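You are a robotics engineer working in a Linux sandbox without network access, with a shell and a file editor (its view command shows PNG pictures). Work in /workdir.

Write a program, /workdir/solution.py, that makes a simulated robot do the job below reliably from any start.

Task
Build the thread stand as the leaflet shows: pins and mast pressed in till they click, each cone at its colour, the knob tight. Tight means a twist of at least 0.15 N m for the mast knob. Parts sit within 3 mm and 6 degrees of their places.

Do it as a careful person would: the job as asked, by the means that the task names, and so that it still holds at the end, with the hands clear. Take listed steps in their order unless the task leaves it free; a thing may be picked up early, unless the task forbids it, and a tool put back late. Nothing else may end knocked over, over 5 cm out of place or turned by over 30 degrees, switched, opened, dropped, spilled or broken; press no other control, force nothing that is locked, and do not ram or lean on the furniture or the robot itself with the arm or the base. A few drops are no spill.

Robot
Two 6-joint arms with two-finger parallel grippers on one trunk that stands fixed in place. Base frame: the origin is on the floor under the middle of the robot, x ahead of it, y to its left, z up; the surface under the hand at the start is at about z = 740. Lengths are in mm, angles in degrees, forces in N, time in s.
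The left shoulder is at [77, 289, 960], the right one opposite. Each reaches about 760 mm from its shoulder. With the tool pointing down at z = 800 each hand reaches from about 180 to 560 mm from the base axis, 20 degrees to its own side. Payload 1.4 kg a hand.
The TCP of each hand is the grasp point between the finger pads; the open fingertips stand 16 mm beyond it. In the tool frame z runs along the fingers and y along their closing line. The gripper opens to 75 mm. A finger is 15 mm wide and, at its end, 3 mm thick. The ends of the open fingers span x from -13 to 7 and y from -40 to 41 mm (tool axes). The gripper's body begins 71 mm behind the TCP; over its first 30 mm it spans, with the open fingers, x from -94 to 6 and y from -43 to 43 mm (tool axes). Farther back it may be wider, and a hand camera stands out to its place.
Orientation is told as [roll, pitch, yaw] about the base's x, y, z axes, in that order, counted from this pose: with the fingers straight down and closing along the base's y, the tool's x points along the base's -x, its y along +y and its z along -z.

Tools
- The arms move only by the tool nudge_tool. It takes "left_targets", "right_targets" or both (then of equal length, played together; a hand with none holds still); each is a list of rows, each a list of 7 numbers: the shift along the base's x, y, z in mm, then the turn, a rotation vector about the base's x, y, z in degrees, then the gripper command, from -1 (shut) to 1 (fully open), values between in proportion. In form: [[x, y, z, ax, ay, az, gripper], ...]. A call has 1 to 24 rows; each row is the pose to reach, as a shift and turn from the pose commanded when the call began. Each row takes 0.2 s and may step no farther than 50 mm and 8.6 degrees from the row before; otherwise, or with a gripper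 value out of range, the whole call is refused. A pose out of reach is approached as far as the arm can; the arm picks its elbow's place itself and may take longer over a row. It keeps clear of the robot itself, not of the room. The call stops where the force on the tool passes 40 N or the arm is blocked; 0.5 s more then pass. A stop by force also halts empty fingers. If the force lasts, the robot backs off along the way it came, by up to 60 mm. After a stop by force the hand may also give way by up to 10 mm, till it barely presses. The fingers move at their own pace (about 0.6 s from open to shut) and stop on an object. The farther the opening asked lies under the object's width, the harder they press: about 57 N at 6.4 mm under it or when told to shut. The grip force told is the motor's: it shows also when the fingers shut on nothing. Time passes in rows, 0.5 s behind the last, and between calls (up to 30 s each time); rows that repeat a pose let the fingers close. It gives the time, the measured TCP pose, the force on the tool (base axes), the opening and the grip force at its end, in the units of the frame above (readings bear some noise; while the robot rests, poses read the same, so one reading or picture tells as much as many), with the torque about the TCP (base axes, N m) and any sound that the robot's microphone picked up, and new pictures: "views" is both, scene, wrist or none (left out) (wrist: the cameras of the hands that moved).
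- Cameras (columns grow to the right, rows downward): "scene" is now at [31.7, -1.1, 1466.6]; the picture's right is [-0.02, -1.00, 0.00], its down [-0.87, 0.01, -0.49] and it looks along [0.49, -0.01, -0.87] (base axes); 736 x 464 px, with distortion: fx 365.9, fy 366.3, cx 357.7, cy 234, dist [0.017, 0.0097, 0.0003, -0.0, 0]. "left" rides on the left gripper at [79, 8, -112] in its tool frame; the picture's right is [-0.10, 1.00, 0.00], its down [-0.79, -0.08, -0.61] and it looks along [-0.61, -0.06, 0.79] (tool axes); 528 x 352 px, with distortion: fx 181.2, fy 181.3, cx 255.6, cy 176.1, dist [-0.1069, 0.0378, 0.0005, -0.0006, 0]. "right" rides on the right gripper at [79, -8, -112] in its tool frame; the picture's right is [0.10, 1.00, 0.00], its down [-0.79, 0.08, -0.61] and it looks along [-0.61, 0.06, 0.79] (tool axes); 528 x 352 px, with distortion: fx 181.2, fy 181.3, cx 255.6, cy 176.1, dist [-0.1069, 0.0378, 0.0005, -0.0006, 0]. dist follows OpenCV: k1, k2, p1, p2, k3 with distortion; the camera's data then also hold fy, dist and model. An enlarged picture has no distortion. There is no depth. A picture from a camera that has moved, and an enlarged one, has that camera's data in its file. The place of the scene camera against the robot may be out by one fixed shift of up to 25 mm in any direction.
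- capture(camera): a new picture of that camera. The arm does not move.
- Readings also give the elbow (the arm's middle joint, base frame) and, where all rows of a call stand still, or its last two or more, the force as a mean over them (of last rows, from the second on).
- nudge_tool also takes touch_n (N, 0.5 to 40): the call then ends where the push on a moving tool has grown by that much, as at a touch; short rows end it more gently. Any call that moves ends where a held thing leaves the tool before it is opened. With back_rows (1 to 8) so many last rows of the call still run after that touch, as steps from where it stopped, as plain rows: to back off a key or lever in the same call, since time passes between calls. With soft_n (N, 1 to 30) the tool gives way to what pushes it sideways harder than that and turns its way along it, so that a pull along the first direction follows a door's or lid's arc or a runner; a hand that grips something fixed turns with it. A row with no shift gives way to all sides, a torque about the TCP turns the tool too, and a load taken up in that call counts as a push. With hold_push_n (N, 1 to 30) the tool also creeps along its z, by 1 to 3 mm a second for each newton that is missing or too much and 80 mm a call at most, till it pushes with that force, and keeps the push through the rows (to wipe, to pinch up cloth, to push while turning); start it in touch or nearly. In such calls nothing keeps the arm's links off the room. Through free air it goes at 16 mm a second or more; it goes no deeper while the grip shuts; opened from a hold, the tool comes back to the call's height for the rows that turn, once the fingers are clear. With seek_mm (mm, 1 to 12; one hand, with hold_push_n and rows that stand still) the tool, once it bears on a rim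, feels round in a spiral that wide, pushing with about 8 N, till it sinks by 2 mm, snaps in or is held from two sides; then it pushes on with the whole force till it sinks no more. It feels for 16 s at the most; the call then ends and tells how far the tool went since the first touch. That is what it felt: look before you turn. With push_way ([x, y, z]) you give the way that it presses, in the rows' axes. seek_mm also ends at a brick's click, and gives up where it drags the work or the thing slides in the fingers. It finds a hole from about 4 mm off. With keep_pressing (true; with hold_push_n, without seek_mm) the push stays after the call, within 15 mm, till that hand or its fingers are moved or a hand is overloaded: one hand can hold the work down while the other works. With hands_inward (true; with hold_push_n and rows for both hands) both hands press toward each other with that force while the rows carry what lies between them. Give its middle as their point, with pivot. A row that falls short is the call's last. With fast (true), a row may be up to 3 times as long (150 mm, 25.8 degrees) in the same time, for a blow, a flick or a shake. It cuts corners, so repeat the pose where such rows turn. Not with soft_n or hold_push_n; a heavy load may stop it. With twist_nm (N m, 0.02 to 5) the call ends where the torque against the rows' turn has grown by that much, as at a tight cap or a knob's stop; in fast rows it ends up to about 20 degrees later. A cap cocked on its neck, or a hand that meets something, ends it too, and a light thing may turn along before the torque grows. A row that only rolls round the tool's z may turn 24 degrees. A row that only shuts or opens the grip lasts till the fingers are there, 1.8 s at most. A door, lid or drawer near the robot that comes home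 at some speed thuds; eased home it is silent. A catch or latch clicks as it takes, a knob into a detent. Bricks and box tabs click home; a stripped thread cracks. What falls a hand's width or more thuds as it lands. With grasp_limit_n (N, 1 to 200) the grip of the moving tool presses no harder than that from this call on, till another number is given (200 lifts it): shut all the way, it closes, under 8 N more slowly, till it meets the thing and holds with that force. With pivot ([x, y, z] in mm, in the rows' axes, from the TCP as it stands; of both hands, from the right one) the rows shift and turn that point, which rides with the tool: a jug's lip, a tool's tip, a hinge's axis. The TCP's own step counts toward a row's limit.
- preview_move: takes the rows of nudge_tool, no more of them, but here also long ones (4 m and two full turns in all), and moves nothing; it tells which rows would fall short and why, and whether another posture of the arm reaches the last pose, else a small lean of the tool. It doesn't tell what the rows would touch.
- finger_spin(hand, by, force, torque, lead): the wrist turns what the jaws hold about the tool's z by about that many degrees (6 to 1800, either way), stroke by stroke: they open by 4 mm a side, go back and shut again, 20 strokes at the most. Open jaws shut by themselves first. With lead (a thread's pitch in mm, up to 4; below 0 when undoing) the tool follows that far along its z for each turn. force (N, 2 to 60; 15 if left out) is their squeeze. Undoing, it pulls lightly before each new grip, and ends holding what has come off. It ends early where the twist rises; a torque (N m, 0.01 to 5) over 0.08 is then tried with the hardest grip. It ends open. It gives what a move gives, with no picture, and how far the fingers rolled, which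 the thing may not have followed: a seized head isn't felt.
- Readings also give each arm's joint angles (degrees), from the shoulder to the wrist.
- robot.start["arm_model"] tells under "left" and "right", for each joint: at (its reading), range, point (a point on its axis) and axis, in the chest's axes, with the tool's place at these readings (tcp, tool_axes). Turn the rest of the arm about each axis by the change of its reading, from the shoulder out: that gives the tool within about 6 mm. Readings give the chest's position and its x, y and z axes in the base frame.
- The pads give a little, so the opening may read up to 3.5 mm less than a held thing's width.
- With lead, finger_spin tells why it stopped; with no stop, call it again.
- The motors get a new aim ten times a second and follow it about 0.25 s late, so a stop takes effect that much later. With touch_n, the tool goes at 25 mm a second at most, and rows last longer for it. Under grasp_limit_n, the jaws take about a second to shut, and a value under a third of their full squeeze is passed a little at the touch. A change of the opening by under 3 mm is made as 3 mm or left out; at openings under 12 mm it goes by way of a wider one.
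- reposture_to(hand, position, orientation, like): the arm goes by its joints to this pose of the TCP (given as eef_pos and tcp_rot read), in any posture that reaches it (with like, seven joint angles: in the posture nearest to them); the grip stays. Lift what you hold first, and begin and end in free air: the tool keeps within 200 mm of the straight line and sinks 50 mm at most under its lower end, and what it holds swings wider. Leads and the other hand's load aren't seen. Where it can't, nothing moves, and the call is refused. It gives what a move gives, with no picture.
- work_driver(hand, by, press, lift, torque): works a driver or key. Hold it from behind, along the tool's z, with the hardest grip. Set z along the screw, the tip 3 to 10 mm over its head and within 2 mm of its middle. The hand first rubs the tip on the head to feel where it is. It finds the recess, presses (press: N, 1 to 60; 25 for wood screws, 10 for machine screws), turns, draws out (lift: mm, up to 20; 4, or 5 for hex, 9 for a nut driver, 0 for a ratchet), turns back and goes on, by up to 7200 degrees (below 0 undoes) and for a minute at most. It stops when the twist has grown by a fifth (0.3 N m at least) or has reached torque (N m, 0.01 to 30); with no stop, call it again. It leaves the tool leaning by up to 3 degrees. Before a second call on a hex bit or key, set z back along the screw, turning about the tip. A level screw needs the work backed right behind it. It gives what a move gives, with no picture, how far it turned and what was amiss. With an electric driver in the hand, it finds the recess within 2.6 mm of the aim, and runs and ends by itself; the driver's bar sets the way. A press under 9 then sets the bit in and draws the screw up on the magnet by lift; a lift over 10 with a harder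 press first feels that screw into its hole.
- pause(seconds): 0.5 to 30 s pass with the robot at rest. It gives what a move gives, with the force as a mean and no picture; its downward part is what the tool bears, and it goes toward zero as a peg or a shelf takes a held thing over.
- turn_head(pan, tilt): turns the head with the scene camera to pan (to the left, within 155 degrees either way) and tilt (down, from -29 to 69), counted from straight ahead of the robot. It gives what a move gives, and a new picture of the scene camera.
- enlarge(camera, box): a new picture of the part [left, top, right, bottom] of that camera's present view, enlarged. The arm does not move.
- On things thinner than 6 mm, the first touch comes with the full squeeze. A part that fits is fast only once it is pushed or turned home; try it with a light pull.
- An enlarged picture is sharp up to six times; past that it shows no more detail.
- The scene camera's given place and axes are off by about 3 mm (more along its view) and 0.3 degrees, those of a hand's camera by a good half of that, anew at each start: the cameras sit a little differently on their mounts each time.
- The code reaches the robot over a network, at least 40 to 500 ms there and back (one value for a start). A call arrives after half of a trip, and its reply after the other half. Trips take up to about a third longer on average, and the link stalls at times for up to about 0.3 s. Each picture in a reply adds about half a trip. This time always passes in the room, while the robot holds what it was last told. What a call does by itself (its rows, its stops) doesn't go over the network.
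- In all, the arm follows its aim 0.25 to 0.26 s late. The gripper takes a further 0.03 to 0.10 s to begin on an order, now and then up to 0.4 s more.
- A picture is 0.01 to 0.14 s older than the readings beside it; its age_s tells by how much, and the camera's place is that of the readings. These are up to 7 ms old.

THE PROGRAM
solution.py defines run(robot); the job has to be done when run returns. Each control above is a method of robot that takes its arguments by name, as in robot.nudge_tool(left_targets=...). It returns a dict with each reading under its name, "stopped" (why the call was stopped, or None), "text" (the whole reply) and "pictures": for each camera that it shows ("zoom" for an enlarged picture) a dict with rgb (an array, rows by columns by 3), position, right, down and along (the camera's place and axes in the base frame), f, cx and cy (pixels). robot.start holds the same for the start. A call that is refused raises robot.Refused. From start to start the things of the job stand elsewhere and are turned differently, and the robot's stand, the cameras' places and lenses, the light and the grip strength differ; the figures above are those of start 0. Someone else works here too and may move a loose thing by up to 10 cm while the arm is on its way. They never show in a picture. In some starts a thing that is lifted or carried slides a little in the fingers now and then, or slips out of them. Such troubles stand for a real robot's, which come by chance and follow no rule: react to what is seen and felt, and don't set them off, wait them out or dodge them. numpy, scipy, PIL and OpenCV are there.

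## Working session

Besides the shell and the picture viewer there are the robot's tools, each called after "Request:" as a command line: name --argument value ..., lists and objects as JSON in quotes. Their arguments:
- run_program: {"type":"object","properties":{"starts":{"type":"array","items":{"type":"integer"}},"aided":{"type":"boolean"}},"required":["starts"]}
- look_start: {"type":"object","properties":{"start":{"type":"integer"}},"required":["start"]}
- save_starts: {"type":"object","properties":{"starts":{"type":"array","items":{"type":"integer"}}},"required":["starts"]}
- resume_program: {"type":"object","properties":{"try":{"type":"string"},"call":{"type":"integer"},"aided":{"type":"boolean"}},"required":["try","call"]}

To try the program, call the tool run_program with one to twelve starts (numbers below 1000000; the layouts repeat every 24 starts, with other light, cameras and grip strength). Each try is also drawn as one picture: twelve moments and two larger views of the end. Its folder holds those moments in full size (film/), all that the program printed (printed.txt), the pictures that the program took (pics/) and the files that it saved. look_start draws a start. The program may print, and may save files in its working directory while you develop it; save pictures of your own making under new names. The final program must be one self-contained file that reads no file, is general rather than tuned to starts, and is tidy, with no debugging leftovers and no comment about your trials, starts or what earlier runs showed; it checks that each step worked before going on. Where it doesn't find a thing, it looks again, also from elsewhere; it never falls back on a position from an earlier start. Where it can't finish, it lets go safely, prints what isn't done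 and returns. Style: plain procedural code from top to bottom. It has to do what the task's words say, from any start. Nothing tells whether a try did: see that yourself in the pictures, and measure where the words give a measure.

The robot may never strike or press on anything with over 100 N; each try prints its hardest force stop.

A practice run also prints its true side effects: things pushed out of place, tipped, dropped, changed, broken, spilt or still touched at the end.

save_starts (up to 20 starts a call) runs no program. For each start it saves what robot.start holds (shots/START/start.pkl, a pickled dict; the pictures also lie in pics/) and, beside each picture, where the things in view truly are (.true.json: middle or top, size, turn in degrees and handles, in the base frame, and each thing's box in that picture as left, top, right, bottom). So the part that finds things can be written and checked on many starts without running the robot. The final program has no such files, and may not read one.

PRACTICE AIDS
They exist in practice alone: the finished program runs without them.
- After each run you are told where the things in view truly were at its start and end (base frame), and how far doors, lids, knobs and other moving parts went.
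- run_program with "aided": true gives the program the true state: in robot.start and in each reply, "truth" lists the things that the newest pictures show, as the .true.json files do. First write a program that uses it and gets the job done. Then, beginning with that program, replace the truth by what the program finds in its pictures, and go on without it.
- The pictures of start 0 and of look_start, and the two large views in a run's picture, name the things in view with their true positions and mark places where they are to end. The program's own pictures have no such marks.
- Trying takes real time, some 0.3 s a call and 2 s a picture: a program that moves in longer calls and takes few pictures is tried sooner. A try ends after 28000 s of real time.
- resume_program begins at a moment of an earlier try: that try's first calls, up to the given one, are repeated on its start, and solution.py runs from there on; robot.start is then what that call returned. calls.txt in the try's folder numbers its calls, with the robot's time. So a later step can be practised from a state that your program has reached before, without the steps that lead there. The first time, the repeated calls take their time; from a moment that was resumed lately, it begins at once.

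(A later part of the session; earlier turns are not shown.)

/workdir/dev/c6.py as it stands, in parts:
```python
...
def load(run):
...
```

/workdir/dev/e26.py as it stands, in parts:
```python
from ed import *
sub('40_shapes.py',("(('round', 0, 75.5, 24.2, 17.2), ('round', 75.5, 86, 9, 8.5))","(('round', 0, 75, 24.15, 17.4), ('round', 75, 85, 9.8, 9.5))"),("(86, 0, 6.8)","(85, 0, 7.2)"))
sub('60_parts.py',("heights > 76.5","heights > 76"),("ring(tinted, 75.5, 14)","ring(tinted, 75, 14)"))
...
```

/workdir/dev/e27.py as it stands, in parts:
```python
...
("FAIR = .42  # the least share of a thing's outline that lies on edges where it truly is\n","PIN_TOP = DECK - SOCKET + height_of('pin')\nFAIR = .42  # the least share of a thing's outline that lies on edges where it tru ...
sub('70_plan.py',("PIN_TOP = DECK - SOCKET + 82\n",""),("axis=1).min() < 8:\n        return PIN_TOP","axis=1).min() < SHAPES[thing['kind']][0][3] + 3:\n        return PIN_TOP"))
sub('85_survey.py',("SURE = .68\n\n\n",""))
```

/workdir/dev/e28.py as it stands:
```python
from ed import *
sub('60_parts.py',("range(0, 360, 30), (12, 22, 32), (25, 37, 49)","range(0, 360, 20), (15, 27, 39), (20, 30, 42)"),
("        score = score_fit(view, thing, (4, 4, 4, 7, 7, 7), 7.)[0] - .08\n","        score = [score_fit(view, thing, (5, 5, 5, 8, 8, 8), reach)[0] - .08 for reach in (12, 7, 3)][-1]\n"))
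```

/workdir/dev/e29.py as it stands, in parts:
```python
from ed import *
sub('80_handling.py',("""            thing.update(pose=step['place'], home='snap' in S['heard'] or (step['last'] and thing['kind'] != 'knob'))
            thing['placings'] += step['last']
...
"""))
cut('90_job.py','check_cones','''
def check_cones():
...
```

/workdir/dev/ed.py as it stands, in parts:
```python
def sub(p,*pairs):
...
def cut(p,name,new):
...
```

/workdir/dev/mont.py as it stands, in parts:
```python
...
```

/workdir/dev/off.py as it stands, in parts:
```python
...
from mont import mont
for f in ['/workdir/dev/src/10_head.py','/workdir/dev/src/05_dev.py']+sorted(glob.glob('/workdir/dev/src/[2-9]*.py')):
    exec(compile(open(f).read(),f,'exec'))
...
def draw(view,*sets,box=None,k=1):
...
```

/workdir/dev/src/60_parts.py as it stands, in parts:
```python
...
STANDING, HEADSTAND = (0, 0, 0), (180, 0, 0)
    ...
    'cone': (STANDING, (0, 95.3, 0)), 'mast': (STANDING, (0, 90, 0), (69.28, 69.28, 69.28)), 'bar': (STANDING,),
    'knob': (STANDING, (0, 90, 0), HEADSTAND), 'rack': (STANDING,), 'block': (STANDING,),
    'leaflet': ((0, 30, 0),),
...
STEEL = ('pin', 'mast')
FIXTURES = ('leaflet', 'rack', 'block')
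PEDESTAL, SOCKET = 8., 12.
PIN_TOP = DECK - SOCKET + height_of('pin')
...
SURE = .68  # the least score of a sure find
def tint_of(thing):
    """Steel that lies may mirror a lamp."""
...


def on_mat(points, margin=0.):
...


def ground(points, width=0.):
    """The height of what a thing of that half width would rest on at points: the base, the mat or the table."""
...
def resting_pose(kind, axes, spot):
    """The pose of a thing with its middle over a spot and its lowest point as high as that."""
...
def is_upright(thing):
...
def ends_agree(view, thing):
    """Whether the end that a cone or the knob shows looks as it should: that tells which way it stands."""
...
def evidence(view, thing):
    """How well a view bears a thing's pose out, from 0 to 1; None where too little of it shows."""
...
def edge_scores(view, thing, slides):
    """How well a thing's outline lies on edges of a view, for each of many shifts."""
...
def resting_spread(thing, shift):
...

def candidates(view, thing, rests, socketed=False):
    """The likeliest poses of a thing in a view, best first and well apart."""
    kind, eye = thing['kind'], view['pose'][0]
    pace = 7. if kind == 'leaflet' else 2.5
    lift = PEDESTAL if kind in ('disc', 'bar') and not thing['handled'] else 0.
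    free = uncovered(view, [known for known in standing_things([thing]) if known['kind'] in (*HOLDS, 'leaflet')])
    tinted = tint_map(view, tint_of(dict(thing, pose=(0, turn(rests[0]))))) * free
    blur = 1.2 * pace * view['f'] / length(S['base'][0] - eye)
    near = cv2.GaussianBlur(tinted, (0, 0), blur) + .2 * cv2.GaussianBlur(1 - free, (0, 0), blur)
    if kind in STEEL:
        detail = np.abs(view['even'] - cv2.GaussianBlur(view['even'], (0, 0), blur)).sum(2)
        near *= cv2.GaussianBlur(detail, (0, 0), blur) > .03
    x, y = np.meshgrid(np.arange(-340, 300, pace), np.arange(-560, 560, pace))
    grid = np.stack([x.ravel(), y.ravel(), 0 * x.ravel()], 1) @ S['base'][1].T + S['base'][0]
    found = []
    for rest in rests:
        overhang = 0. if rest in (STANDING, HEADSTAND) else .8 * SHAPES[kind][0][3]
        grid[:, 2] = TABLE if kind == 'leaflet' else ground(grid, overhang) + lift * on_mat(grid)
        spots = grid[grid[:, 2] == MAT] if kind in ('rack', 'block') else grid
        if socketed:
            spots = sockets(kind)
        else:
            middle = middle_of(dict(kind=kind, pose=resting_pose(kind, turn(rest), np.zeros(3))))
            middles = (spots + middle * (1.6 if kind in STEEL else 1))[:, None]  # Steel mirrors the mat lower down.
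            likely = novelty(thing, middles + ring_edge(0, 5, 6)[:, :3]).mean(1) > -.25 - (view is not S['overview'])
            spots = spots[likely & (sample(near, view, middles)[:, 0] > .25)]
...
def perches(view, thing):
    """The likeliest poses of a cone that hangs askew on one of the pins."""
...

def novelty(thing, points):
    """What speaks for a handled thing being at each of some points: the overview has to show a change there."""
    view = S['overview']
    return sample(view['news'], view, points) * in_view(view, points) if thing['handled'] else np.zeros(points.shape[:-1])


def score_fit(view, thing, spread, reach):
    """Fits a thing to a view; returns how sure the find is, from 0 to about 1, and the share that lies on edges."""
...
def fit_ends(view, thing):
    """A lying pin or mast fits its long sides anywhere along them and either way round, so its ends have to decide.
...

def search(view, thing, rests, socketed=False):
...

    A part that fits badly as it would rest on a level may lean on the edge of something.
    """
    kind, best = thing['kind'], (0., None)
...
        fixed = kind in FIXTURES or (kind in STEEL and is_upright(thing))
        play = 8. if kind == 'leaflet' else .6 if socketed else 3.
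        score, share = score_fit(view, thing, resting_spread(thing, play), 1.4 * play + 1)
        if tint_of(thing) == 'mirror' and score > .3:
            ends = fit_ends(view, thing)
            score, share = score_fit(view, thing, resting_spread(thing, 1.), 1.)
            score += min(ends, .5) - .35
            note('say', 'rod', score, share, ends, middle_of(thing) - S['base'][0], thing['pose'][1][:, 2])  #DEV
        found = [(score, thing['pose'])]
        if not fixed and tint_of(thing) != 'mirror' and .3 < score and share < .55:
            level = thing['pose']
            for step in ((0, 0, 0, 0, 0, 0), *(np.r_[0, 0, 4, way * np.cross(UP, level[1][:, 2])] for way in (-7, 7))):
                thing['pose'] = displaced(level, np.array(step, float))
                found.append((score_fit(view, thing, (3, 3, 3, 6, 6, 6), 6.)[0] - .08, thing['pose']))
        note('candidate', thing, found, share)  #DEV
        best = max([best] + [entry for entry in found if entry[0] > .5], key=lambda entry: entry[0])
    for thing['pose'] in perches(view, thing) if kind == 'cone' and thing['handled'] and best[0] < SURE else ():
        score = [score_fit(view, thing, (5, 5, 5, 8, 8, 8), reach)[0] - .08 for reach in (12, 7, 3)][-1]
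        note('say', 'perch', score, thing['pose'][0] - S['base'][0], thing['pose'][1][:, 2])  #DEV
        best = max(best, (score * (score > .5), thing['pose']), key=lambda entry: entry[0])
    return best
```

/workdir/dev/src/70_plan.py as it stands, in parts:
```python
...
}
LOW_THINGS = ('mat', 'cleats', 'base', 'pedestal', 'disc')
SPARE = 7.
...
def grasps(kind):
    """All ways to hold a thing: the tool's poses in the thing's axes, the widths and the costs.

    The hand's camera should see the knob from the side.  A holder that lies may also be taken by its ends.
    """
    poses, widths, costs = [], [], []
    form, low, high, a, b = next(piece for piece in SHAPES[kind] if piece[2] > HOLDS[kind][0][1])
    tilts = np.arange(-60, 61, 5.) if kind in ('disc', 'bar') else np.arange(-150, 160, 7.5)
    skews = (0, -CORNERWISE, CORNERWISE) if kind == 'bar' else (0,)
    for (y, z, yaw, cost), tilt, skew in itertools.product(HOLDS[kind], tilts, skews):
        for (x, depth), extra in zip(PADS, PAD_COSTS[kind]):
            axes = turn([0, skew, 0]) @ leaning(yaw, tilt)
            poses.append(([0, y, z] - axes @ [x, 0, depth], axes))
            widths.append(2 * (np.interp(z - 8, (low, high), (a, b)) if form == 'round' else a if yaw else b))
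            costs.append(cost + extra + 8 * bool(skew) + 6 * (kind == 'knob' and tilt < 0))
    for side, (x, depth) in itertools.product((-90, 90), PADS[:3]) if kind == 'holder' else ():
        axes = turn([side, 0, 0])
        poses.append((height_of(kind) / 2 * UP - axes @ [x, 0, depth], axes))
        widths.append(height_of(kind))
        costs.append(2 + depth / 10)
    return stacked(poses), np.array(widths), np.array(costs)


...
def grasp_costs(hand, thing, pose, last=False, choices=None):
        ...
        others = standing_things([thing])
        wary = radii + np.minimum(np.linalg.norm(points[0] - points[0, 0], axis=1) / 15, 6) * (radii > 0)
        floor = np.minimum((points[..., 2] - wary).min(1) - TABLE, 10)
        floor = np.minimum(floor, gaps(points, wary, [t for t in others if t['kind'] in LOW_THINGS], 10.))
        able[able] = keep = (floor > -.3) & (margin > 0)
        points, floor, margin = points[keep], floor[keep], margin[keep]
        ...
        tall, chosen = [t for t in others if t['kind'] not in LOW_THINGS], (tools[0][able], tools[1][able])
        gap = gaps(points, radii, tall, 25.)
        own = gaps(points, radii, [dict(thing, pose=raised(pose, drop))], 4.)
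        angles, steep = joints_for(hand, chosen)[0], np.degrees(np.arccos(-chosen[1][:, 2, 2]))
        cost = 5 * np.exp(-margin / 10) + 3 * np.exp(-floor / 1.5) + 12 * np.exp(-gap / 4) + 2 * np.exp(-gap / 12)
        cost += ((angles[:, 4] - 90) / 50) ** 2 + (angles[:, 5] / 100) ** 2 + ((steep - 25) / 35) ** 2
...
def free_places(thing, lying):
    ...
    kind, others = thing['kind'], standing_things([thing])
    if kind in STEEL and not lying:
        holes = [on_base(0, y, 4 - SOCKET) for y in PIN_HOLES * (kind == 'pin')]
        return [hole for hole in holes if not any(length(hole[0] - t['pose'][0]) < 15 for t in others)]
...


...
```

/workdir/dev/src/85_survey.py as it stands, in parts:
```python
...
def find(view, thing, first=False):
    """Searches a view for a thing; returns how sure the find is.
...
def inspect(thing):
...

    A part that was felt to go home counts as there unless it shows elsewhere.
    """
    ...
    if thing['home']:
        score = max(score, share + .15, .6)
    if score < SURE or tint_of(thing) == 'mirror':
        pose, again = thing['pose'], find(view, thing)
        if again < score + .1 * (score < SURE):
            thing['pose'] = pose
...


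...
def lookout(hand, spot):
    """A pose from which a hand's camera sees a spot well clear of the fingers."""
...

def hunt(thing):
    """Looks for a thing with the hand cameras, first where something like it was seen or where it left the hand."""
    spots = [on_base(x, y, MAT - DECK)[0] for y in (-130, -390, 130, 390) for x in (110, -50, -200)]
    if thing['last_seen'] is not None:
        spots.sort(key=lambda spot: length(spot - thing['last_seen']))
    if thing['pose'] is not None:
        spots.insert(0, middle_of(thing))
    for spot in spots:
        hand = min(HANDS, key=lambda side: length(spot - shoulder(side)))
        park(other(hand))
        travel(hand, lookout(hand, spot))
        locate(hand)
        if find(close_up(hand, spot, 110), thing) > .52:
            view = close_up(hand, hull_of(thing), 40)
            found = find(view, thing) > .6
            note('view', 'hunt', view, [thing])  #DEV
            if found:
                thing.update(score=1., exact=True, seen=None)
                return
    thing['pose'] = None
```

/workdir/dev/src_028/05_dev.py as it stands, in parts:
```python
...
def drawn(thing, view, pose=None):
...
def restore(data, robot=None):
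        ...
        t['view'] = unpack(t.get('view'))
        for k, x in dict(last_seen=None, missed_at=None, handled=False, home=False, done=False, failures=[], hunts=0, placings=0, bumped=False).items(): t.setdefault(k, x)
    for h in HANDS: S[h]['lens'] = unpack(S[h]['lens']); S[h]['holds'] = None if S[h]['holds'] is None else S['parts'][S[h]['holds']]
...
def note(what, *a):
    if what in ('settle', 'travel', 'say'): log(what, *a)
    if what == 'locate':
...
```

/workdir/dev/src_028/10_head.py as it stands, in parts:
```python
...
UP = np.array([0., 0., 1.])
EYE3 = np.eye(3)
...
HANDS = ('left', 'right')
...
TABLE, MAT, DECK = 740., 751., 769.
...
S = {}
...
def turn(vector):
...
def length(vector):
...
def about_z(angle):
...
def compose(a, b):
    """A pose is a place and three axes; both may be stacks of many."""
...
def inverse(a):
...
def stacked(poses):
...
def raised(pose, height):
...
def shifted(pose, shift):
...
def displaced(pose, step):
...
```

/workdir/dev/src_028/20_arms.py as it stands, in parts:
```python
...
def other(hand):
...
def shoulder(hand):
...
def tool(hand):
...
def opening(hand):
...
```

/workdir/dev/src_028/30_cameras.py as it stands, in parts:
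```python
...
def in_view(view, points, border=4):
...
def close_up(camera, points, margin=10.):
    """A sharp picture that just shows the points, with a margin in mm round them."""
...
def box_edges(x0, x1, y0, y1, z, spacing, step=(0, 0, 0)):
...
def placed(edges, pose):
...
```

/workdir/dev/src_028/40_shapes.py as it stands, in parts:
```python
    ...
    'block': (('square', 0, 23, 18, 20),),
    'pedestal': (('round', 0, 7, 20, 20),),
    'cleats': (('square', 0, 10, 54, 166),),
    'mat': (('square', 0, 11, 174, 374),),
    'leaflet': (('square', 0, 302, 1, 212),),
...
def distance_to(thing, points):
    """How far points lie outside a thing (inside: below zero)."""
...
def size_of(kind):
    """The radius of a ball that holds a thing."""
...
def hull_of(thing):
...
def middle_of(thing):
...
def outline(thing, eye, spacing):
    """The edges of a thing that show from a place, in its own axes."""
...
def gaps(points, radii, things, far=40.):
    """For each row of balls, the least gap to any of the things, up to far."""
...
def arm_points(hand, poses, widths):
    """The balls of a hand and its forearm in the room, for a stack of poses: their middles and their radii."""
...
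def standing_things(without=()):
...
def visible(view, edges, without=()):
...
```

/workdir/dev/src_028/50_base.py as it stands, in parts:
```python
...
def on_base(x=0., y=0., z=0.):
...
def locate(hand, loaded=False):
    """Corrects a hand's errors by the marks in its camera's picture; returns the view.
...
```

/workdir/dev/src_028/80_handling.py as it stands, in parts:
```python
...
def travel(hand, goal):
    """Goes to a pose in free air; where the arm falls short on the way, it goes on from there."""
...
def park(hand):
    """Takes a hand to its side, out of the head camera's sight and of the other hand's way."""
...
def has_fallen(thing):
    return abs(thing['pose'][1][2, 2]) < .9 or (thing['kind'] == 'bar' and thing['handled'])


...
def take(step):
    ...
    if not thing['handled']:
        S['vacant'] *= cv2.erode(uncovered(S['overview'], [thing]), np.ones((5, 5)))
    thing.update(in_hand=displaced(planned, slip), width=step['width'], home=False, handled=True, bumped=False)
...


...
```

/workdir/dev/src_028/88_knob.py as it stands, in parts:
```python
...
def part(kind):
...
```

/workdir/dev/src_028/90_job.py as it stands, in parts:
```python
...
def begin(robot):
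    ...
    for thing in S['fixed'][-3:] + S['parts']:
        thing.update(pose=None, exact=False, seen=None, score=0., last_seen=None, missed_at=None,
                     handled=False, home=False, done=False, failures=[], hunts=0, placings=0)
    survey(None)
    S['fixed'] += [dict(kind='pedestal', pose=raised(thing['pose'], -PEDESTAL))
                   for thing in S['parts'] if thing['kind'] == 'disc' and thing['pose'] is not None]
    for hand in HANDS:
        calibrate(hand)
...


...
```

View /tmp/a.png

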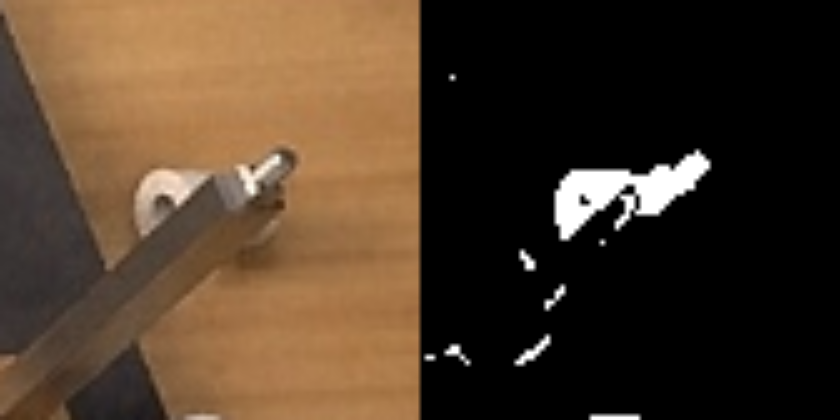

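```bash
cd /workdir/dev; cat > h2.py <<'EOF'
from off import *
import off
def at(run,pk,call):
    v,t=restore(f'/workdir/runs/{run}/{pk}.pkl'); f=open(f'/workdir/runs/{run}/trace.pkl','rb')
    while 1:
        n,kw,r,c=pickle.load(f)
        if n==call: break
    S['reading']=r; h='left' if 'left_targets' in kw else 'right'
    P,R=arm_points(h,stacked([tool(h)]),opening(h)); P=P[0]; T=tool(h)
    F=np.array(r[h+'_force']); M=np.array(r[h+'_ft_torque'])*1000
    print(run,call,'tcp',(T[0]-S['base'][0]).round(),'z',T[1][:,2],'lever',(np.cross(F,M)/(F@F)).round(),'in tool',(T[1].T@np.cross(F,M)/(F@F)).round())
    for x in standing_things([t]):
        d=distance_to(x,P)-R; k=d.argmin()
        if d[k]<22: print('  ',x['kind'],(x['pose'][0]-S['base'][0]).round(),round(d[k],1),'ball',((P[k]-T[0])@T[1]).round(),R[k],'at',(P[k]-S['base'][0]).round())
if __name__=='__main__':
    at(*sys.argv[1:3],int(sys.argv[3]))
EOF
python3 h2.py 029_start20 0501_take 503;python3 h2.py 029_start20 0523_take 526; python3 h2.py 029_start21 0931_take 929; grep -l "hand met something" ../runs/02[3-9]*/log.txt | tr '\n' ' '; python3 - <<'EOF'
import sys; sys.path.insert(0,'/workdir/dev')
from off import *
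v,_=restore('/workdir/runs/029_start21/0928_survey.pkl')
im=draw(v,box=np.array([on_base(-230,-150,-18)[0],on_base(-110,150,-18)[0]])); cv2.imwrite('/tmp/a.png',im)
e=np.vstack([placed(box_edges(-15,15,-5,5,8,3),on_base(-170,10+y,-18)) for y in (-90,90)])
cv2.imwrite('/tmp/a.png',draw(v,e,box=np.array([on_base(-230,-150,-18)[0],on_base(-110,150,-18)[0]])))
EOF
```

```text
029_start20 503 tcp [-108.  106.    9.] z [-0.3 -0.5 -0.8] lever [ 74.  34. -38.] in tool [-76. -45. -13.]
   mat [-70.  -0. -29.] 9.0 ball [ -9. -22.  16.] 0.0 at [-91.  92.  -9.]
   cleats [ -9.  -0. -18.] 11.6 ball [-24. -30. -10.] 0.0 at [-70. 112.   2.]
   base [ -9.  -0. -18.] 8.3 ball [-30. -33. -20.] 0.0 at [-61. 119.   6.]
   pedestal [-112.  240.  -18.] 16.0 ball [-84.  42. -73.] 12.0 at [-86. 223.  15.]
   disc [ -1. 122.   0.] 17.5 ball [-48. -43. -42.] 0.0 at [-38. 138.  12.]
   holder [ -1. 122.   5.] 21.2 ball [-44. -42. -73.] 12.0 at [-31. 152.  39.]
029_start20 526 tcp [-112.   99.   11.] z [-0.3 -0.5 -0.8] lever [ 84.  38. -72.] in tool [-105.  -52.   10.]
   mat [-70.  -0. -29.] 10.9 ball [-9. 23. 16.] 0.0 at [-133.  109.   -7.]
   cleats [ -9.  -0. -18.] 14.0 ball [-84. -42. -73.] 12.0 at [-18. 172.  17.]
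   base [ -9.  -0. -18.] 10.4 ball [-84. -42. -73.] 12.0 at [-18. 172.  17.]
   pedestal [-112.  240.  -18.] 18.3 ball [-84.  42. -73.] 12.0 at [-90. 216.  17.]
   disc [ -1. 122.   0.] 19.0 ball [-84. -42. -73.] 12.0 at [-18. 172.  17.]
   holder [ -1. 122.   5.] 20.6 ball [-44. -42. -73.] 12.0 at [-35. 145.  42.]
029_start21 929 tcp [-33. -78.  53.] z [ 0.7  0.  -0.7] lever [57. 46. 36.] in tool [-65.  47.  13.]
   cone [  0. -52.   5.] -3.9 ball [-9. 23. 16.] 0.0 at [-16. -55.  48.]
   cone [   0. -122.    5.] 7.0 ball [ -9. -23.  16.] 0.0 at [ -16. -100.   46.]
   bar [  0.   0. 148.] 1.2 ball [-84. -42. -73.] 12.0 at [ -21. -123.  162.]
   pin [  0. -52. -12.] 12.3 ball [-9. 23. 16.] 0.0 at [-16. -55.  48.]
   holder [  0. -52.   5.] 14.7 ball [-9. 23. 16.] 0.0 at [-16. -55.  48.]
   holder [   0. -122.    5.] 21.2 ball [ -9. -23.  16.] 0.0 at [ -16. -100.   46.]
../runs/028_start1/log.txt ../runs/028_start4/log.txt ../runs/029_start17/log.txt ../runs/029_start20/log.txt ../runs/029_start27/log.txt ../runs/029_start31/log.txt 
```

View /tmp/a.png

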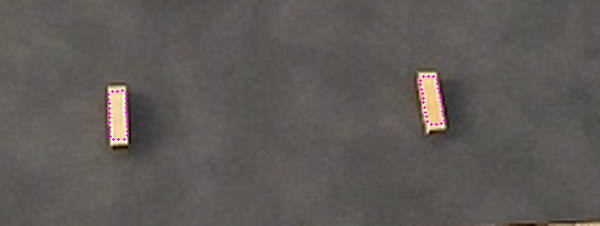

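```bash
cd /workdir/runs; for d in 02[3469]_start*; do grep -h -E "PLAN bar|above its seat|held bar" $d/log.txt | sed -E 's/.*PLAN bar (\w+).*grip (\[[^]]*\]) tilt ([0-9]+).*/|\1 \2 t\3/; s/.*above its seat/seat/; s/.*held bar \[[^]]*\] ([0-9.]+).*/\1/' | tr -s ' ' | tr '\n' ' ' | cut -c1-120; echo; done | sort | uniq | grep . | head -40; cd ../dev; python3 - <<'EOF'
from off import *
(P,A),w,c=grasps('bar'); eye=P+A@np.array([79.,0,-112]); look=A@np.array([-.61,0,.79]); r=-eye+[0,0,4]
ang=np.degrees(np.arccos((r*look).sum(1)/np.linalg.norm(r,axis=1)))
for y in (-120,-90,-60,-30,0):
    k=[i for i in range(len(w)) if abs(P[i,1]-y)<14 and abs(A[i,0,2])<.01]
    d={}
    for i in k: d[int(round(np.degrees(np.arcsin(A[i,1,2]))))]=int(ang[i])
    print(y,{a:d[a] for a in sorted(d) if a%15==0})
EOF
```

```text
|left [ 0. 36.1 13.5] t20 0.89 0.95 0.98 seat 2.56 0.94 0.93 0.96 seat 8.74 0.96 0.96 0.91 seat -0.32 
|left [ 0. 37.7 12.3] t30 0.93 0.88 0.91 seat 0.5 
|left [ 0. 37.7 12.3] t30 0.93 0.95 0.95 seat -0.23 
|left [ 0. 37.7 12.3] t30 0.95 1.0 0.98 seat 0.01 
|left [ 0. 38.4 11.6] t35 0.95 0.92 0.88 seat 0.61 
|left [ 0. 38.4 11.6] t35 |left [ 0. 121.8 16.7] t15 1.0 1.0 1.0 seat -0.6 
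|left [ 0. 40. 9.2] t50 0.59 0.78 0.78 seat 8.63 0.66 0.73 0.76 seat 10.11 0.69 0.77 0.61 0.77 0.87 seat 0.55 
|right [ -0. -25.7 14.4] t35 1.0 0.97 0.82 0.94 0.88 1.0 0.94 seat 8.01 1.0 1.0 1.0 seat 1.13 
|right [ -0. -70. 9.2] t50 
|right [ -5.1 -62.9 15.4] t31 |left [-4.8 65.1 14.7] t38 0.43 0.6 0.52 seat 1.3 
|right [ 0. -25.7 14.4] t35 
|right [ 0. -25.7 14.4] t35 0.93 0.93 0.97 seat 9.29 0.93 0.97 1.0 seat -0.84 
|right [ 0. -36.1 13.5] t20 0.97 0.97 0.94 seat 0.24 
|right [ 0. -36.9 12.9] t25 0.94 0.95 0.94 seat -0.09 
|right [ 0. -36.9 12.9] t25 0.94 0.97 0.98 seat 0.16 
|right [ 0. -36.9 12.9] t25 0.96 0.98 0.96 seat 0.21 
|right [ 0. -36.9 12.9] t25 |right [ 0. -2.5 17.8] t15 0.86 1.0 0.94 seat 4.09 0.94 0.94 0.92 seat 3.86 0.92 0.97 1.0 se
|right [ 0. -37.7 12.3] t30 0.95 0.97 0.97 seat 8.48 0.97 0.97 0.94 seat 0.52 
|right [ 0. -38.4 11.6] t35 0.97 0.93 0.95 seat -0.27 
|right [ 0. -4.3 14.4] t35 0.94 0.96 0.98 seat 0.17 
|right [ 0. -40. 9.2] t50 0.79 0.82 0.82 0.85 0.88 seat 2.16 
|right [ 0. -70. 9.2] t50 0.81 0.87 0.82 seat 8.19 0.77 0.85 0.88 seat 0.57 
|right [ 0. -70. 9.2] t50 0.84 0.91 0.83 0.86 0.88 seat 0.72 
|right [ 0. 1.4 15.2] t20 0.91 0.9 0.88 seat 0.1 
|right [ 0. 3.3 14.8] t30 0.9 0.9 0.92 seat -0.31 
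|right [ 0. 3.3 14.8] t30 0.93 0.96 0.96 seat 8.09 0.97 0.98 0.98 seat 1.16 
|right [ 5.1 62.9 15.4] t31 0.88 0.87 0.92 seat 0.43 
|right [-0. 1.4 15.2] t20 0.98 0.98 0.96 seat 0.61 
|right [-0. 1.4 15.2] t20 |right [ 0. 119.3 11.4] t25 0.0 0.0 0.0 seat 2.87 0.0 |right [ 0. 29.3 11.4] t25 
|right [-0. 2.4 15. ] t25 0.98 0.91 0.9 seat -0.63 
|right [-0. 2.4 15. ] t25 |right [ 0. 61.3 18. ] t20 0.94 1.0 1.0 seat -4.36 
-120 {-60: 44, -45: 39, -30: 33, -15: 27, 0: 21, 15: 14, 30: 8, 45: 3, 60: 6}
-90 {-60: 32, -45: 30, -30: 26, -15: 22, 0: 17, 15: 12, 30: 7, 45: 3, 60: 6}
-60 {-60: 20, -45: 19, -30: 18, -15: 15, 0: 12, 15: 8, 30: 5, 45: 3, 60: 5}
-30 {-60: 8, -45: 8, -30: 8, -15: 7, 0: 6, 15: 4, 30: 3, 45: 3, 60: 5}
0 {-60: 4, -45: 4, -30: 4, -15: 4, 0: 4, 15: 4, 30: 4, 45: 4, 60: 4}
```

```bash
cd /workdir/runs; python3 ../dev/mont.py /tmp/a.png 3 0.6 029_start30/{0739_survey,0753_held,0779_survey}.jpg; cd ../dev; python3 - <<'EOF'
from off import *
v,t=restore('/workdir/runs/029_start30/0753_held.pkl'); print(inverse(t['in_hand'])); print(t['pose'][0]-S['base'][0], t['pose'][1][:,1])
e=placed(outline(t,v['pose'][0],3),t['pose']); print(len(e),in_view(v,e[:,:3]).sum(),visible(v,e,[t]).sum())
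EOF
```

```text
(array([  0. , 118.9,  11.9]), array([[ 0. ,  1. ,  0. ],
       [ 0.9, -0. ,  0.4],
       [ 0.4,  0. , -0.9]]))
[  0.3  -0.2 183.8] [ 0.  1. -0.]
309 190 0[ WARN:0@0.012] global loadsave.cpp:275 findDecoder imread_('029_start30/0779_survey.jpg'): can't open/read file: check file path/integrity
Traceback (most recent call last):
  File "/workdir/runs/../dev/mont.py", line 16, in <module>
    mont(sys.argv[4:],int(sys.argv[2]),sys.argv[1],float(sys.argv[3]),[f.split('/')[-1][:-4] for f in sys.argv[4:]])
    ~~~~^^^^^^^^^^^^^^^^^^^^^^^^^^^^^^^^^^^^^^^^^^^^^^^^^^^^^^^^^^^^^^^^^^^^^^^^^^^^^^^^^^^^^^^^^^^^^^^^^^^^^^^^^^^^
  File "/workdir/runs/../dev/mont.py", line 6, in mont
    if scale!=1: im=cv2.resize(im,None,fx=scale,fy=scale,interpolation=cv2.INTER_AREA if scale<1 else cv2.INTER_CUBIC)
                    ~~~~~~~~~~^^^^^^^^^^^^^^^^^^^^^^^^^^^^^^^^^^^^^^^^^^^^^^^^^^^^^^^^^^^^^^^^^^^^^^^^^^^^^^^^^^^^^^^^
cv2.error: OpenCV(4.12.0) /io/opencv/modules/imgproc/src/resize.cpp:4208: error: (-215:Assertion failed) !ssize.empty() in function 'resize'
```

View /tmp/a.png

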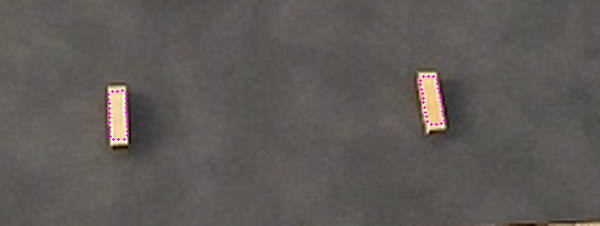

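```bash
cd /workdir/dev; cat > e1.py <<'EOF'
from ed import *
sub('40_shapes.py',
("    'pedestal': (('round', 0, 7, 20, 20),),\n","    'pedestal': (('round', 0, 7, 20, 20),),\n    'trestle': (('square', 0, 7, 18, 6),),\n"))
sub('60_parts.py',
("'knob': (STANDING, (0, 90, 0), HEADSTAND), 'rack'","'knob': (STANDING, (0, 46.5, 0), (0, 90, 0), HEADSTAND), 'rack'"),
("    lift = PEDESTAL if kind in ('disc', 'bar') and not thing['handled'] else 0.\n",""),
("ground(grid, overhang) + lift * on_mat(grid)","ground(grid, overhang) + PEDESTAL * is_propped(thing, grid)"),
("def candidates(view,",'''def is_propped(thing, spots):
    """At which spots a thing rests on little blocks: the discs and the bar do so where they are at first."""
    if thing['kind'] not in ('disc', 'bar') or not thing['handled']:
        return on_mat(spots) * (thing['kind'] in ('disc', 'bar'))
    firsts = [part['first'][0] for part in S['parts'] if part['kind'] == thing['kind'] and part['first'] is not None]
    return (np.linalg.norm((spots[:, None] - np.reshape(firsts, (-1, 3)))[..., :2], axis=2) < 20).any(1)


def candidates(view,'''),
("def novelty(thing",'''def tumbles(view, thing):
    """The likeliest poses of a round thing that shows about where its pose has it, but leans on something."""
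    kind, (eye, across) = thing['kind'], view['pose']
    ray, trials = middle_of(thing) - eye, []
    slides = np.array(list(itertools.product(np.linspace(-.25, .25, 7) * size_of(kind), repeat=2))) @ across[:, :2].T
    for yaw, tilt in itertools.product(range(0, 360, 15), range(12, 91 if kind == 'disc' else 180, 13)):
        trial = dict(thing, pose=resting_pose(kind, about_z(yaw) @ turn([0, tilt, 0]), np.zeros(3)))
        middle, lowest = middle_of(trial), min(hull_of(trial), key=lambda point: point[2])
        spots = [eye + ray * (level + middle[2] - eye[2]) / ray[2] - middle for level in (DECK, MAT, TABLE)]
        trial['pose'] = shifted(trial['pose'], next(spot for spot in spots if ground(spot + lowest) > spot[2] - 1))
        scores = edge_scores(view, trial, slides)
        trial['pose'] = shifted(trial['pose'], slides[scores.argmax()])
        trials.append((scores.max() + (evidence(view, trial) or 0) + .3 * ends_agree(view, trial), trial['pose']))
    return [pose for _, pose in sorted(trials, key=lambda trial: -trial[0])[:4]]


def novelty(thing'''),
)
cut('60_parts.py','search','''def search(view, thing, rests, socketed=False):
    """Looks for a thing all over a view; returns how sure the find is, and its pose.

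    A part that fits badly as it would rest on a level may lean on the edge of something,
    and one that has been dropped may lean any way.
    """
    kind, finds = thing['kind'], [(0., 0., None)]
    for thing['pose'] in candidates(view, thing, rests, socketed):
        fixed = kind in FIXTURES or (kind in STEEL and is_upright(thing))
        play = 8. if kind == 'leaflet' else .6 if socketed else 3.
        score, share = score_fit(view, thing, resting_spread(thing, play), 1.4 * play + 1)
        if tint_of(thing) == 'mirror' and score > .3:
            ends = fit_ends(view, thing)
            score, share = score_fit(view, thing, resting_spread(thing, 1.), 1.)
            score += min(ends, .5) - .35
        finds.append((score, share, thing['pose']))
        note('candidate', thing, [(score, thing['pose'])], share)  #DEV
        if not fixed and tint_of(thing) != 'mirror' and .3 < score and share < .55:
            level = thing['pose']
            for step in ((0, 0, 0, 0, 0, 0), *(np.r_[0, 0, 4, way * np.cross(UP, level[1][:, 2])] for way in (-7, 7))):
                thing['pose'] = displaced(level, np.array(step, float))
                score, share = score_fit(view, thing, (3, 3, 3, 6, 6, 6), 6.)
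                finds.append((score - .08, share, thing['pose']))
    score, share, thing['pose'] = max(finds, key=lambda entry: entry[0])
    if thing['handled'] and kind in ('disc', 'holder', 'cone', 'knob') and (score < SURE or share < .65):
        odd = tumbles(view, thing) if score > .2 else []
        for thing['pose'] in odd + (perches(view, thing) if kind == 'cone' else []):
            score, share = [score_fit(view, thing, (5, 5, 3, 8, 8, 8), size_of(kind) * k) for k in (.24, .14, .06)][-1]
            finds.append((score - .08, share, thing['pose']))
            note('odd', score, share, middle_of(thing) - S['base'][0], thing['pose'][1][:, 2])  #DEV
    score, _, pose = max(finds, key=lambda entry: entry[0])
    return (score, pose) if score > .5 else (0., None)
''')
sub('70_plan.py',
("costs.append(cost + extra + 8 * bool(skew) + 6 * (kind == 'knob' and tilt < 0))","costs.append(cost + extra + 8 * bool(skew) + (6 * (kind == 'knob') + 12 * (y < -80)) * (tilt < 0))"),
("The hand's camera should see the knob from the side.  A holder that lies may also be taken by its ends.","The hand's camera should see the knob from the side, and the middle of the bar past the hand.\n    A holder that lies may also be taken by its ends."),
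("'base', 'pedestal', 'disc')","'base', 'pedestal', 'trestle', 'disc')"),
("""        gap = gaps(points, radii, tall, 25.)
""","""        gap = gaps(points, radii, tall, 25.)
        for rise in range(15, 140, 15):  # The hand comes from above, past a guide bar that is on the mast.
            gap = np.minimum(gap, gaps(points + rise * UP, radii + 8, [t for t in tall if t['pose'][0][2] > pose[0][2] + 100], 25.))
"""),
("""    if kind in STEEL and not lying:
""","""    if kind == 'bar':
        return [thing['first']] * (thing['first'] is not None)
    if kind in STEEL and not lying:
"""),
)
sub('80_handling.py',
("    return abs(thing['pose'][1][2, 2]) < .9 or (thing['kind'] == 'bar' and thing['handled'])","    return abs(thing['pose'][1][2, 2]) < .98 or (thing['kind'] == 'bar' and thing['handled'])"),
("""        S['vacant'] *= cv2""","""        thing['first'] = thing['pose']
        S['vacant'] *= cv2"""),
)
sub('85_survey.py',
("    A part that was felt to go home counts as there unless it shows elsewhere.","    A part that was felt to go home counts as there unless it shows elsewhere,\n    and for one that was just put down its outline will do."),
("""        score = max(score, share + .15, .6)
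    if score < SURE or tint_of(thing) == 'mirror':""","""        score = max(score, share + .15, .6)
    elif thing['placings'] and is_upright(thing):
        score = max(score, share)
    if score < SURE or tint_of(thing) == 'mirror' or (thing['handled'] and share < .55):"""),
("if again < score + .1 * (score < SURE):","if again < score + .1 * (score < SURE or thing['home']):"),
)
cut('85_survey.py','hunt','''def hunt(thing):
    """Looks for a thing with the hand cameras, first where something like it was seen or where it left the hand."""
    spots = [on_base(x, y, MAT - DECK)[0] for y in (-130, -390, 130, 390) for x in (110, -50, -200)]
    if thing['last_seen'] is not None:
        spots.sort(key=lambda spot: length(spot - thing['last_seen']))
    if thing['pose'] is not None:
        spots.insert(0, middle_of(thing))
    best = (.56, None)
    for spot in spots:
        hand = min(HANDS, key=lambda side: length(spot - shoulder(side)))
        park(other(hand))
        travel(hand, lookout(hand, spot))
        locate(hand)
        if find(close_up(hand, spot, 110), thing) > .52:
            view = close_up(hand, hull_of(thing), 40)
            best = max(best, (find(view, thing), thing['pose']), key=lambda entry: entry[0])
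            note('view', 'hunt', view, [thing])  #DEV
        if best[0] > .8:
            break
    thing.update(pose=best[1], score=1., exact=True, seen=None)
''')
sub('90_job.py',
("thing.update(pose=None, exact=False, seen=None, score=0.,","thing.update(pose=None, first=None, exact=False, seen=None, score=0.,"),
("""    S['fixed'] += [dict(kind='pedestal', pose=raised(thing['pose'], -PEDESTAL))
                   for thing in S['parts'] if thing['kind'] == 'disc' and thing['pose'] is not None]
""","""    for thing, (kind, prop, y) in itertools.product(S['parts'], PROPS):
        if thing['kind'] == kind and thing['pose'] is not None:
            S['fixed'].append(dict(kind=prop, pose=compose(thing['pose'], ((0, y, -PEDESTAL), EYE3))))
"""))
sub('60_parts.py',("PEDESTAL, SOCKET = 8., 12.","PROPS = (('disc', 'pedestal', 0), ('bar', 'trestle', -90), ('bar', 'trestle', 90))  # what lies under a part, and where\nPEDESTAL, SOCKET = 8., 12."))
sub('05_dev.py',("dict(last_seen=None,","dict(first=None, last_seen=None,"),("    if what in ('settle', 'travel', 'say')","    if what in ('settle', 'travel', 'say', 'odd')"))
EOF
python3 e1.py; cat > d5.py <<'EOF'
from off import *
import off
def nt(what,*a):
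    if what=='odd' and V: print('     odd',round(a[0],2),round(a[1],2),a[2].round(),a[3].round(2).tolist())
off.note=nt; ims=[]; V=0
for arg in sys.argv[1:]:
    f,name=arg.split(':'); v,_=restore('/workdir/runs/029_start'+f+'.pkl')
    if 'survey' in f: S['overview']=v
    ts=[t for t in S['parts'] if name in (t['kind'],t.get('colour')) and t['handled'] and not t['done'] and not t['home']]; t=ts[-1]
    t['pose']=None; t0=time.time(); s=find(v,t)
    print(arg,round(s,2),*([] if t['pose'] is None else [round(score_fit(v,t,np.ones(6)*.2,1)[1],2),(middle_of(t)-S['base'][0]).round(),t['pose'][1][:,2].round(2).tolist()]),'%.1fs'%(time.time()-t0))
    if t['pose'] is not None:
        im=draw(v,drawn(t,v),box=np.vstack([hull_of(t)+d for d in (-15,15)])); k=260/max(im.shape[:2]); im=cv2.resize(im,None,fx=k,fy=k,interpolation=cv2.INTER_AREA); o=np.zeros((262,262,3),np.uint8); o[:im.shape[0],:im.shape[1]]=im; ims.append(o)
ims+=[0*ims[0]]*(-len(ims)%5)
cv2.imwrite('/tmp/a.png',np.vstack([np.hstack(ims[k:k+5]) for k in range(0,len(ims),5)]))
EOF
python3 d5.py 17/0647_survey:blue 17/0663_inspect:blue 17/0937_survey:knob 17/0949_inspect:knob 17/0953_hunt:knob 20/0779_hunt:blue 20/0791_survey:blue 24/0588_survey:blue 19/0270_survey:disc 19/0284_hunt:disc 19/0390_survey:disc 19/0398_hunt:disc 20/0344_survey:holder 20/0349_hunt:holder 31/0914_survey:blue
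```

```text
17/0647_survey:blue 0.98 0.91 [148. 118.  19.] [0.78, 0.03, 0.62] 4.2s
17/0663_inspect:blue 0.89 0.75 [173. 113.   5.] [0.78, -0.01, 0.63] 3.5s
17/0937_survey:knob 1.1 0.81 [-180. -105.   -6.] [0.68, 0.24, 0.69] 0.7s
17/0949_inspect:knob 1.08 0.63 [-180. -105.   -6.] [0.69, 0.23, 0.69] 2.7s
17/0953_hunt:knob 1.07 0.62 [-180. -105.   -6.] [0.69, 0.2, 0.69] 2.3s
20/0779_hunt:blue 1.04 0.87 [171. 160.  13.] [0.58, -0.23, 0.78] 2.9s
20/0791_survey:blue 1.03 0.84 [165. 161.  21.] [0.67, -0.23, 0.7] 4.0s
24/0588_survey:blue 0.74 0.71 [159. 150.  18.] [-0.7, -0.09, -0.71] 3.9s
19/0270_survey:disc 0.67 0.54 [-35. 248.  -1.] [0.36, 0.7, 0.61] 0.8s
19/0284_hunt:disc 0.87 0.84 [-32. 252.   1.] [-0.08, 0.72, 0.69] 0.8s
19/0390_survey:disc 0.59 0.56 [-35. 252.   6.] [0.59, 0.81, -0.02] 0.8s
19/0398_hunt:disc 1.03 0.84 [-32. 252.   1.] [-0.08, 0.72, 0.69] 0.8s
20/0344_survey:holder 0.72 0.59 [-22. -63.  15.] [-0.0, 0.0, -1.0] 2.3s
20/0349_hunt:holder 0.64 0.42 [ -5. 134.  11.] [0.96, 0.24, -0.14] 2.0s
31/0914_survey:blue 0.86 0.76 [102.  42.   2.] [0.73, -0.68, -0.09] 0.9s
```

View /tmp/a.png

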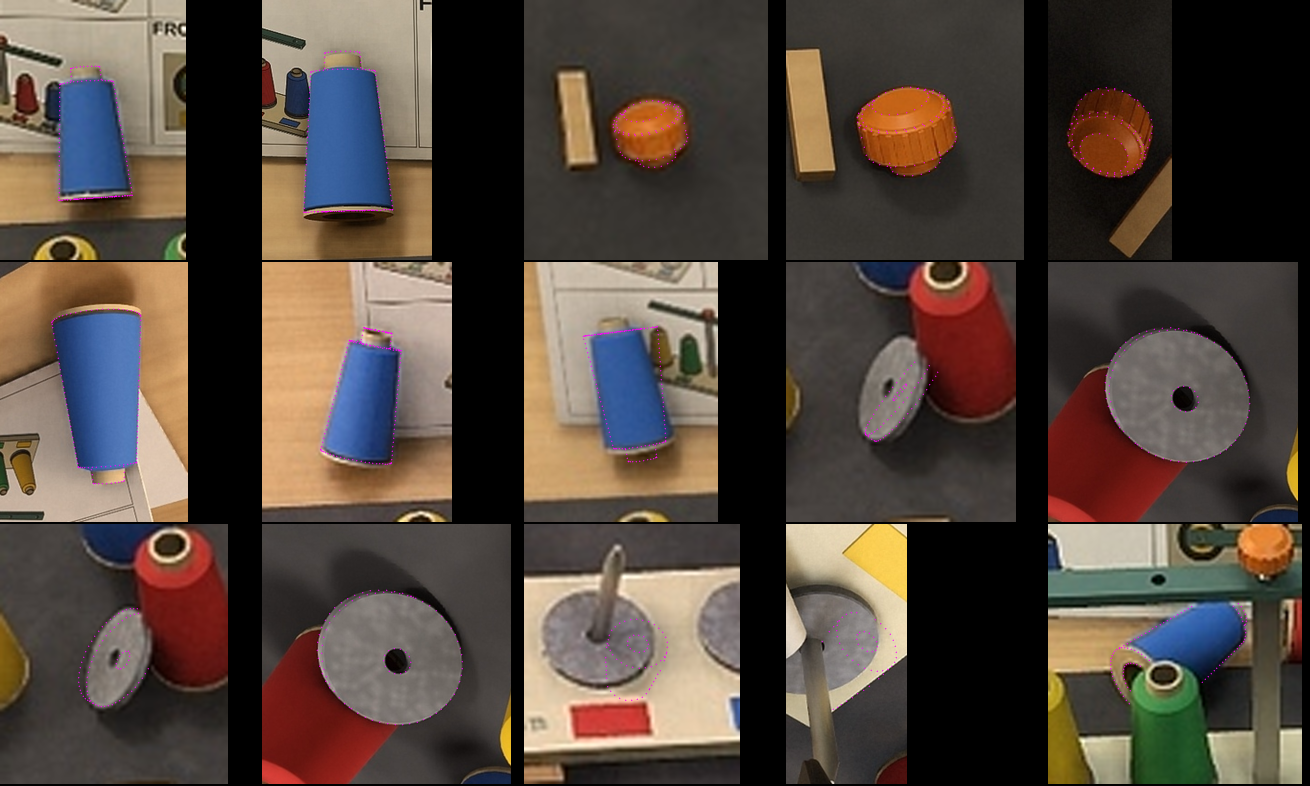

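```bash
cd /workdir/dev; ls; wc -l src/*; cat build.sh
```

```text
a.png
b.png
b1.py
base0.py
build.sh
c1.py
c2.py
c2b.py
c3.py
c4.py
c5.py
c6.py
c7.py
c8.py
cal.pkl
d1.py
d2.py
d3.py
d4.py
d5.py
d6.py
drop1.py
e1.py
e2.py
e26.py
e27.py
e28.py
e29.py
e3.py
e4.py
e5.py
e6.py
e7.py
e8.py
ed.py
edge0.py
f1.py
f2.py
f3.py
f4.py
g1.py
g2.py
h1.py
h10.py
h2.py
h3.py
h4.py
h5.py
h6.py
h7.py
h8.py
h9.py
h9p.txt
k1.py
k2.py
k3.py
k4.py
k5.py
k6.py
k7.py
k8.py
k9.py
kin0.py
l1.py
lg.sh
m0.png
m1.png
m1.txt
m2.png
m2.txt
m3.png
meas.py
mkstate.py
mock.py
mont.py
o1.txt
o2.txt
off.py
p1.py
p5.py
p7.py
p8.py
q.py
r1.py
s1.py
seg.sh
src
src_020
src_021
src_023
src_024
src_024b
src_025
src_026
src_028
t1.py
t10.py
t2.py
t3.py
t4.py
t5.py
t6.py
t7.py
t8.py
t9.py
tab.py
v.py
x0.py
x1.py
x2.py
x3.py
x4.py
x5.py
x6.py
x9.py
x_common.py
xd.py
xprev.py
xstate.py
   100 src/05_dev.py
   112 src/10_head.py
   208 src/20_arms.py
   166 src/30_cameras.py
   243 src/40_shapes.py
   194 src/50_base.py
   430 src/60_parts.py
   174 src/70_plan.py
   452 src/80_handling.py
   119 src/85_survey.py
   178 src/88_knob.py
   167 src/90_job.py
  2543 total
#!/bin/bash
# build.sh main.py : dev build;  build.sh final : clean build
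cd /workdir/dev
if [ "$1" = final ]; then cat src/[1-9]*.py | grep -v '#DEV' > ../solution.py
else cat src/10_head.py src/05_dev.py $(ls src/[2-9]*.py) "$@" > ../solution.py; fi
python3 -m py_compile ../solution.py; rm -rf ../__pycache__
```

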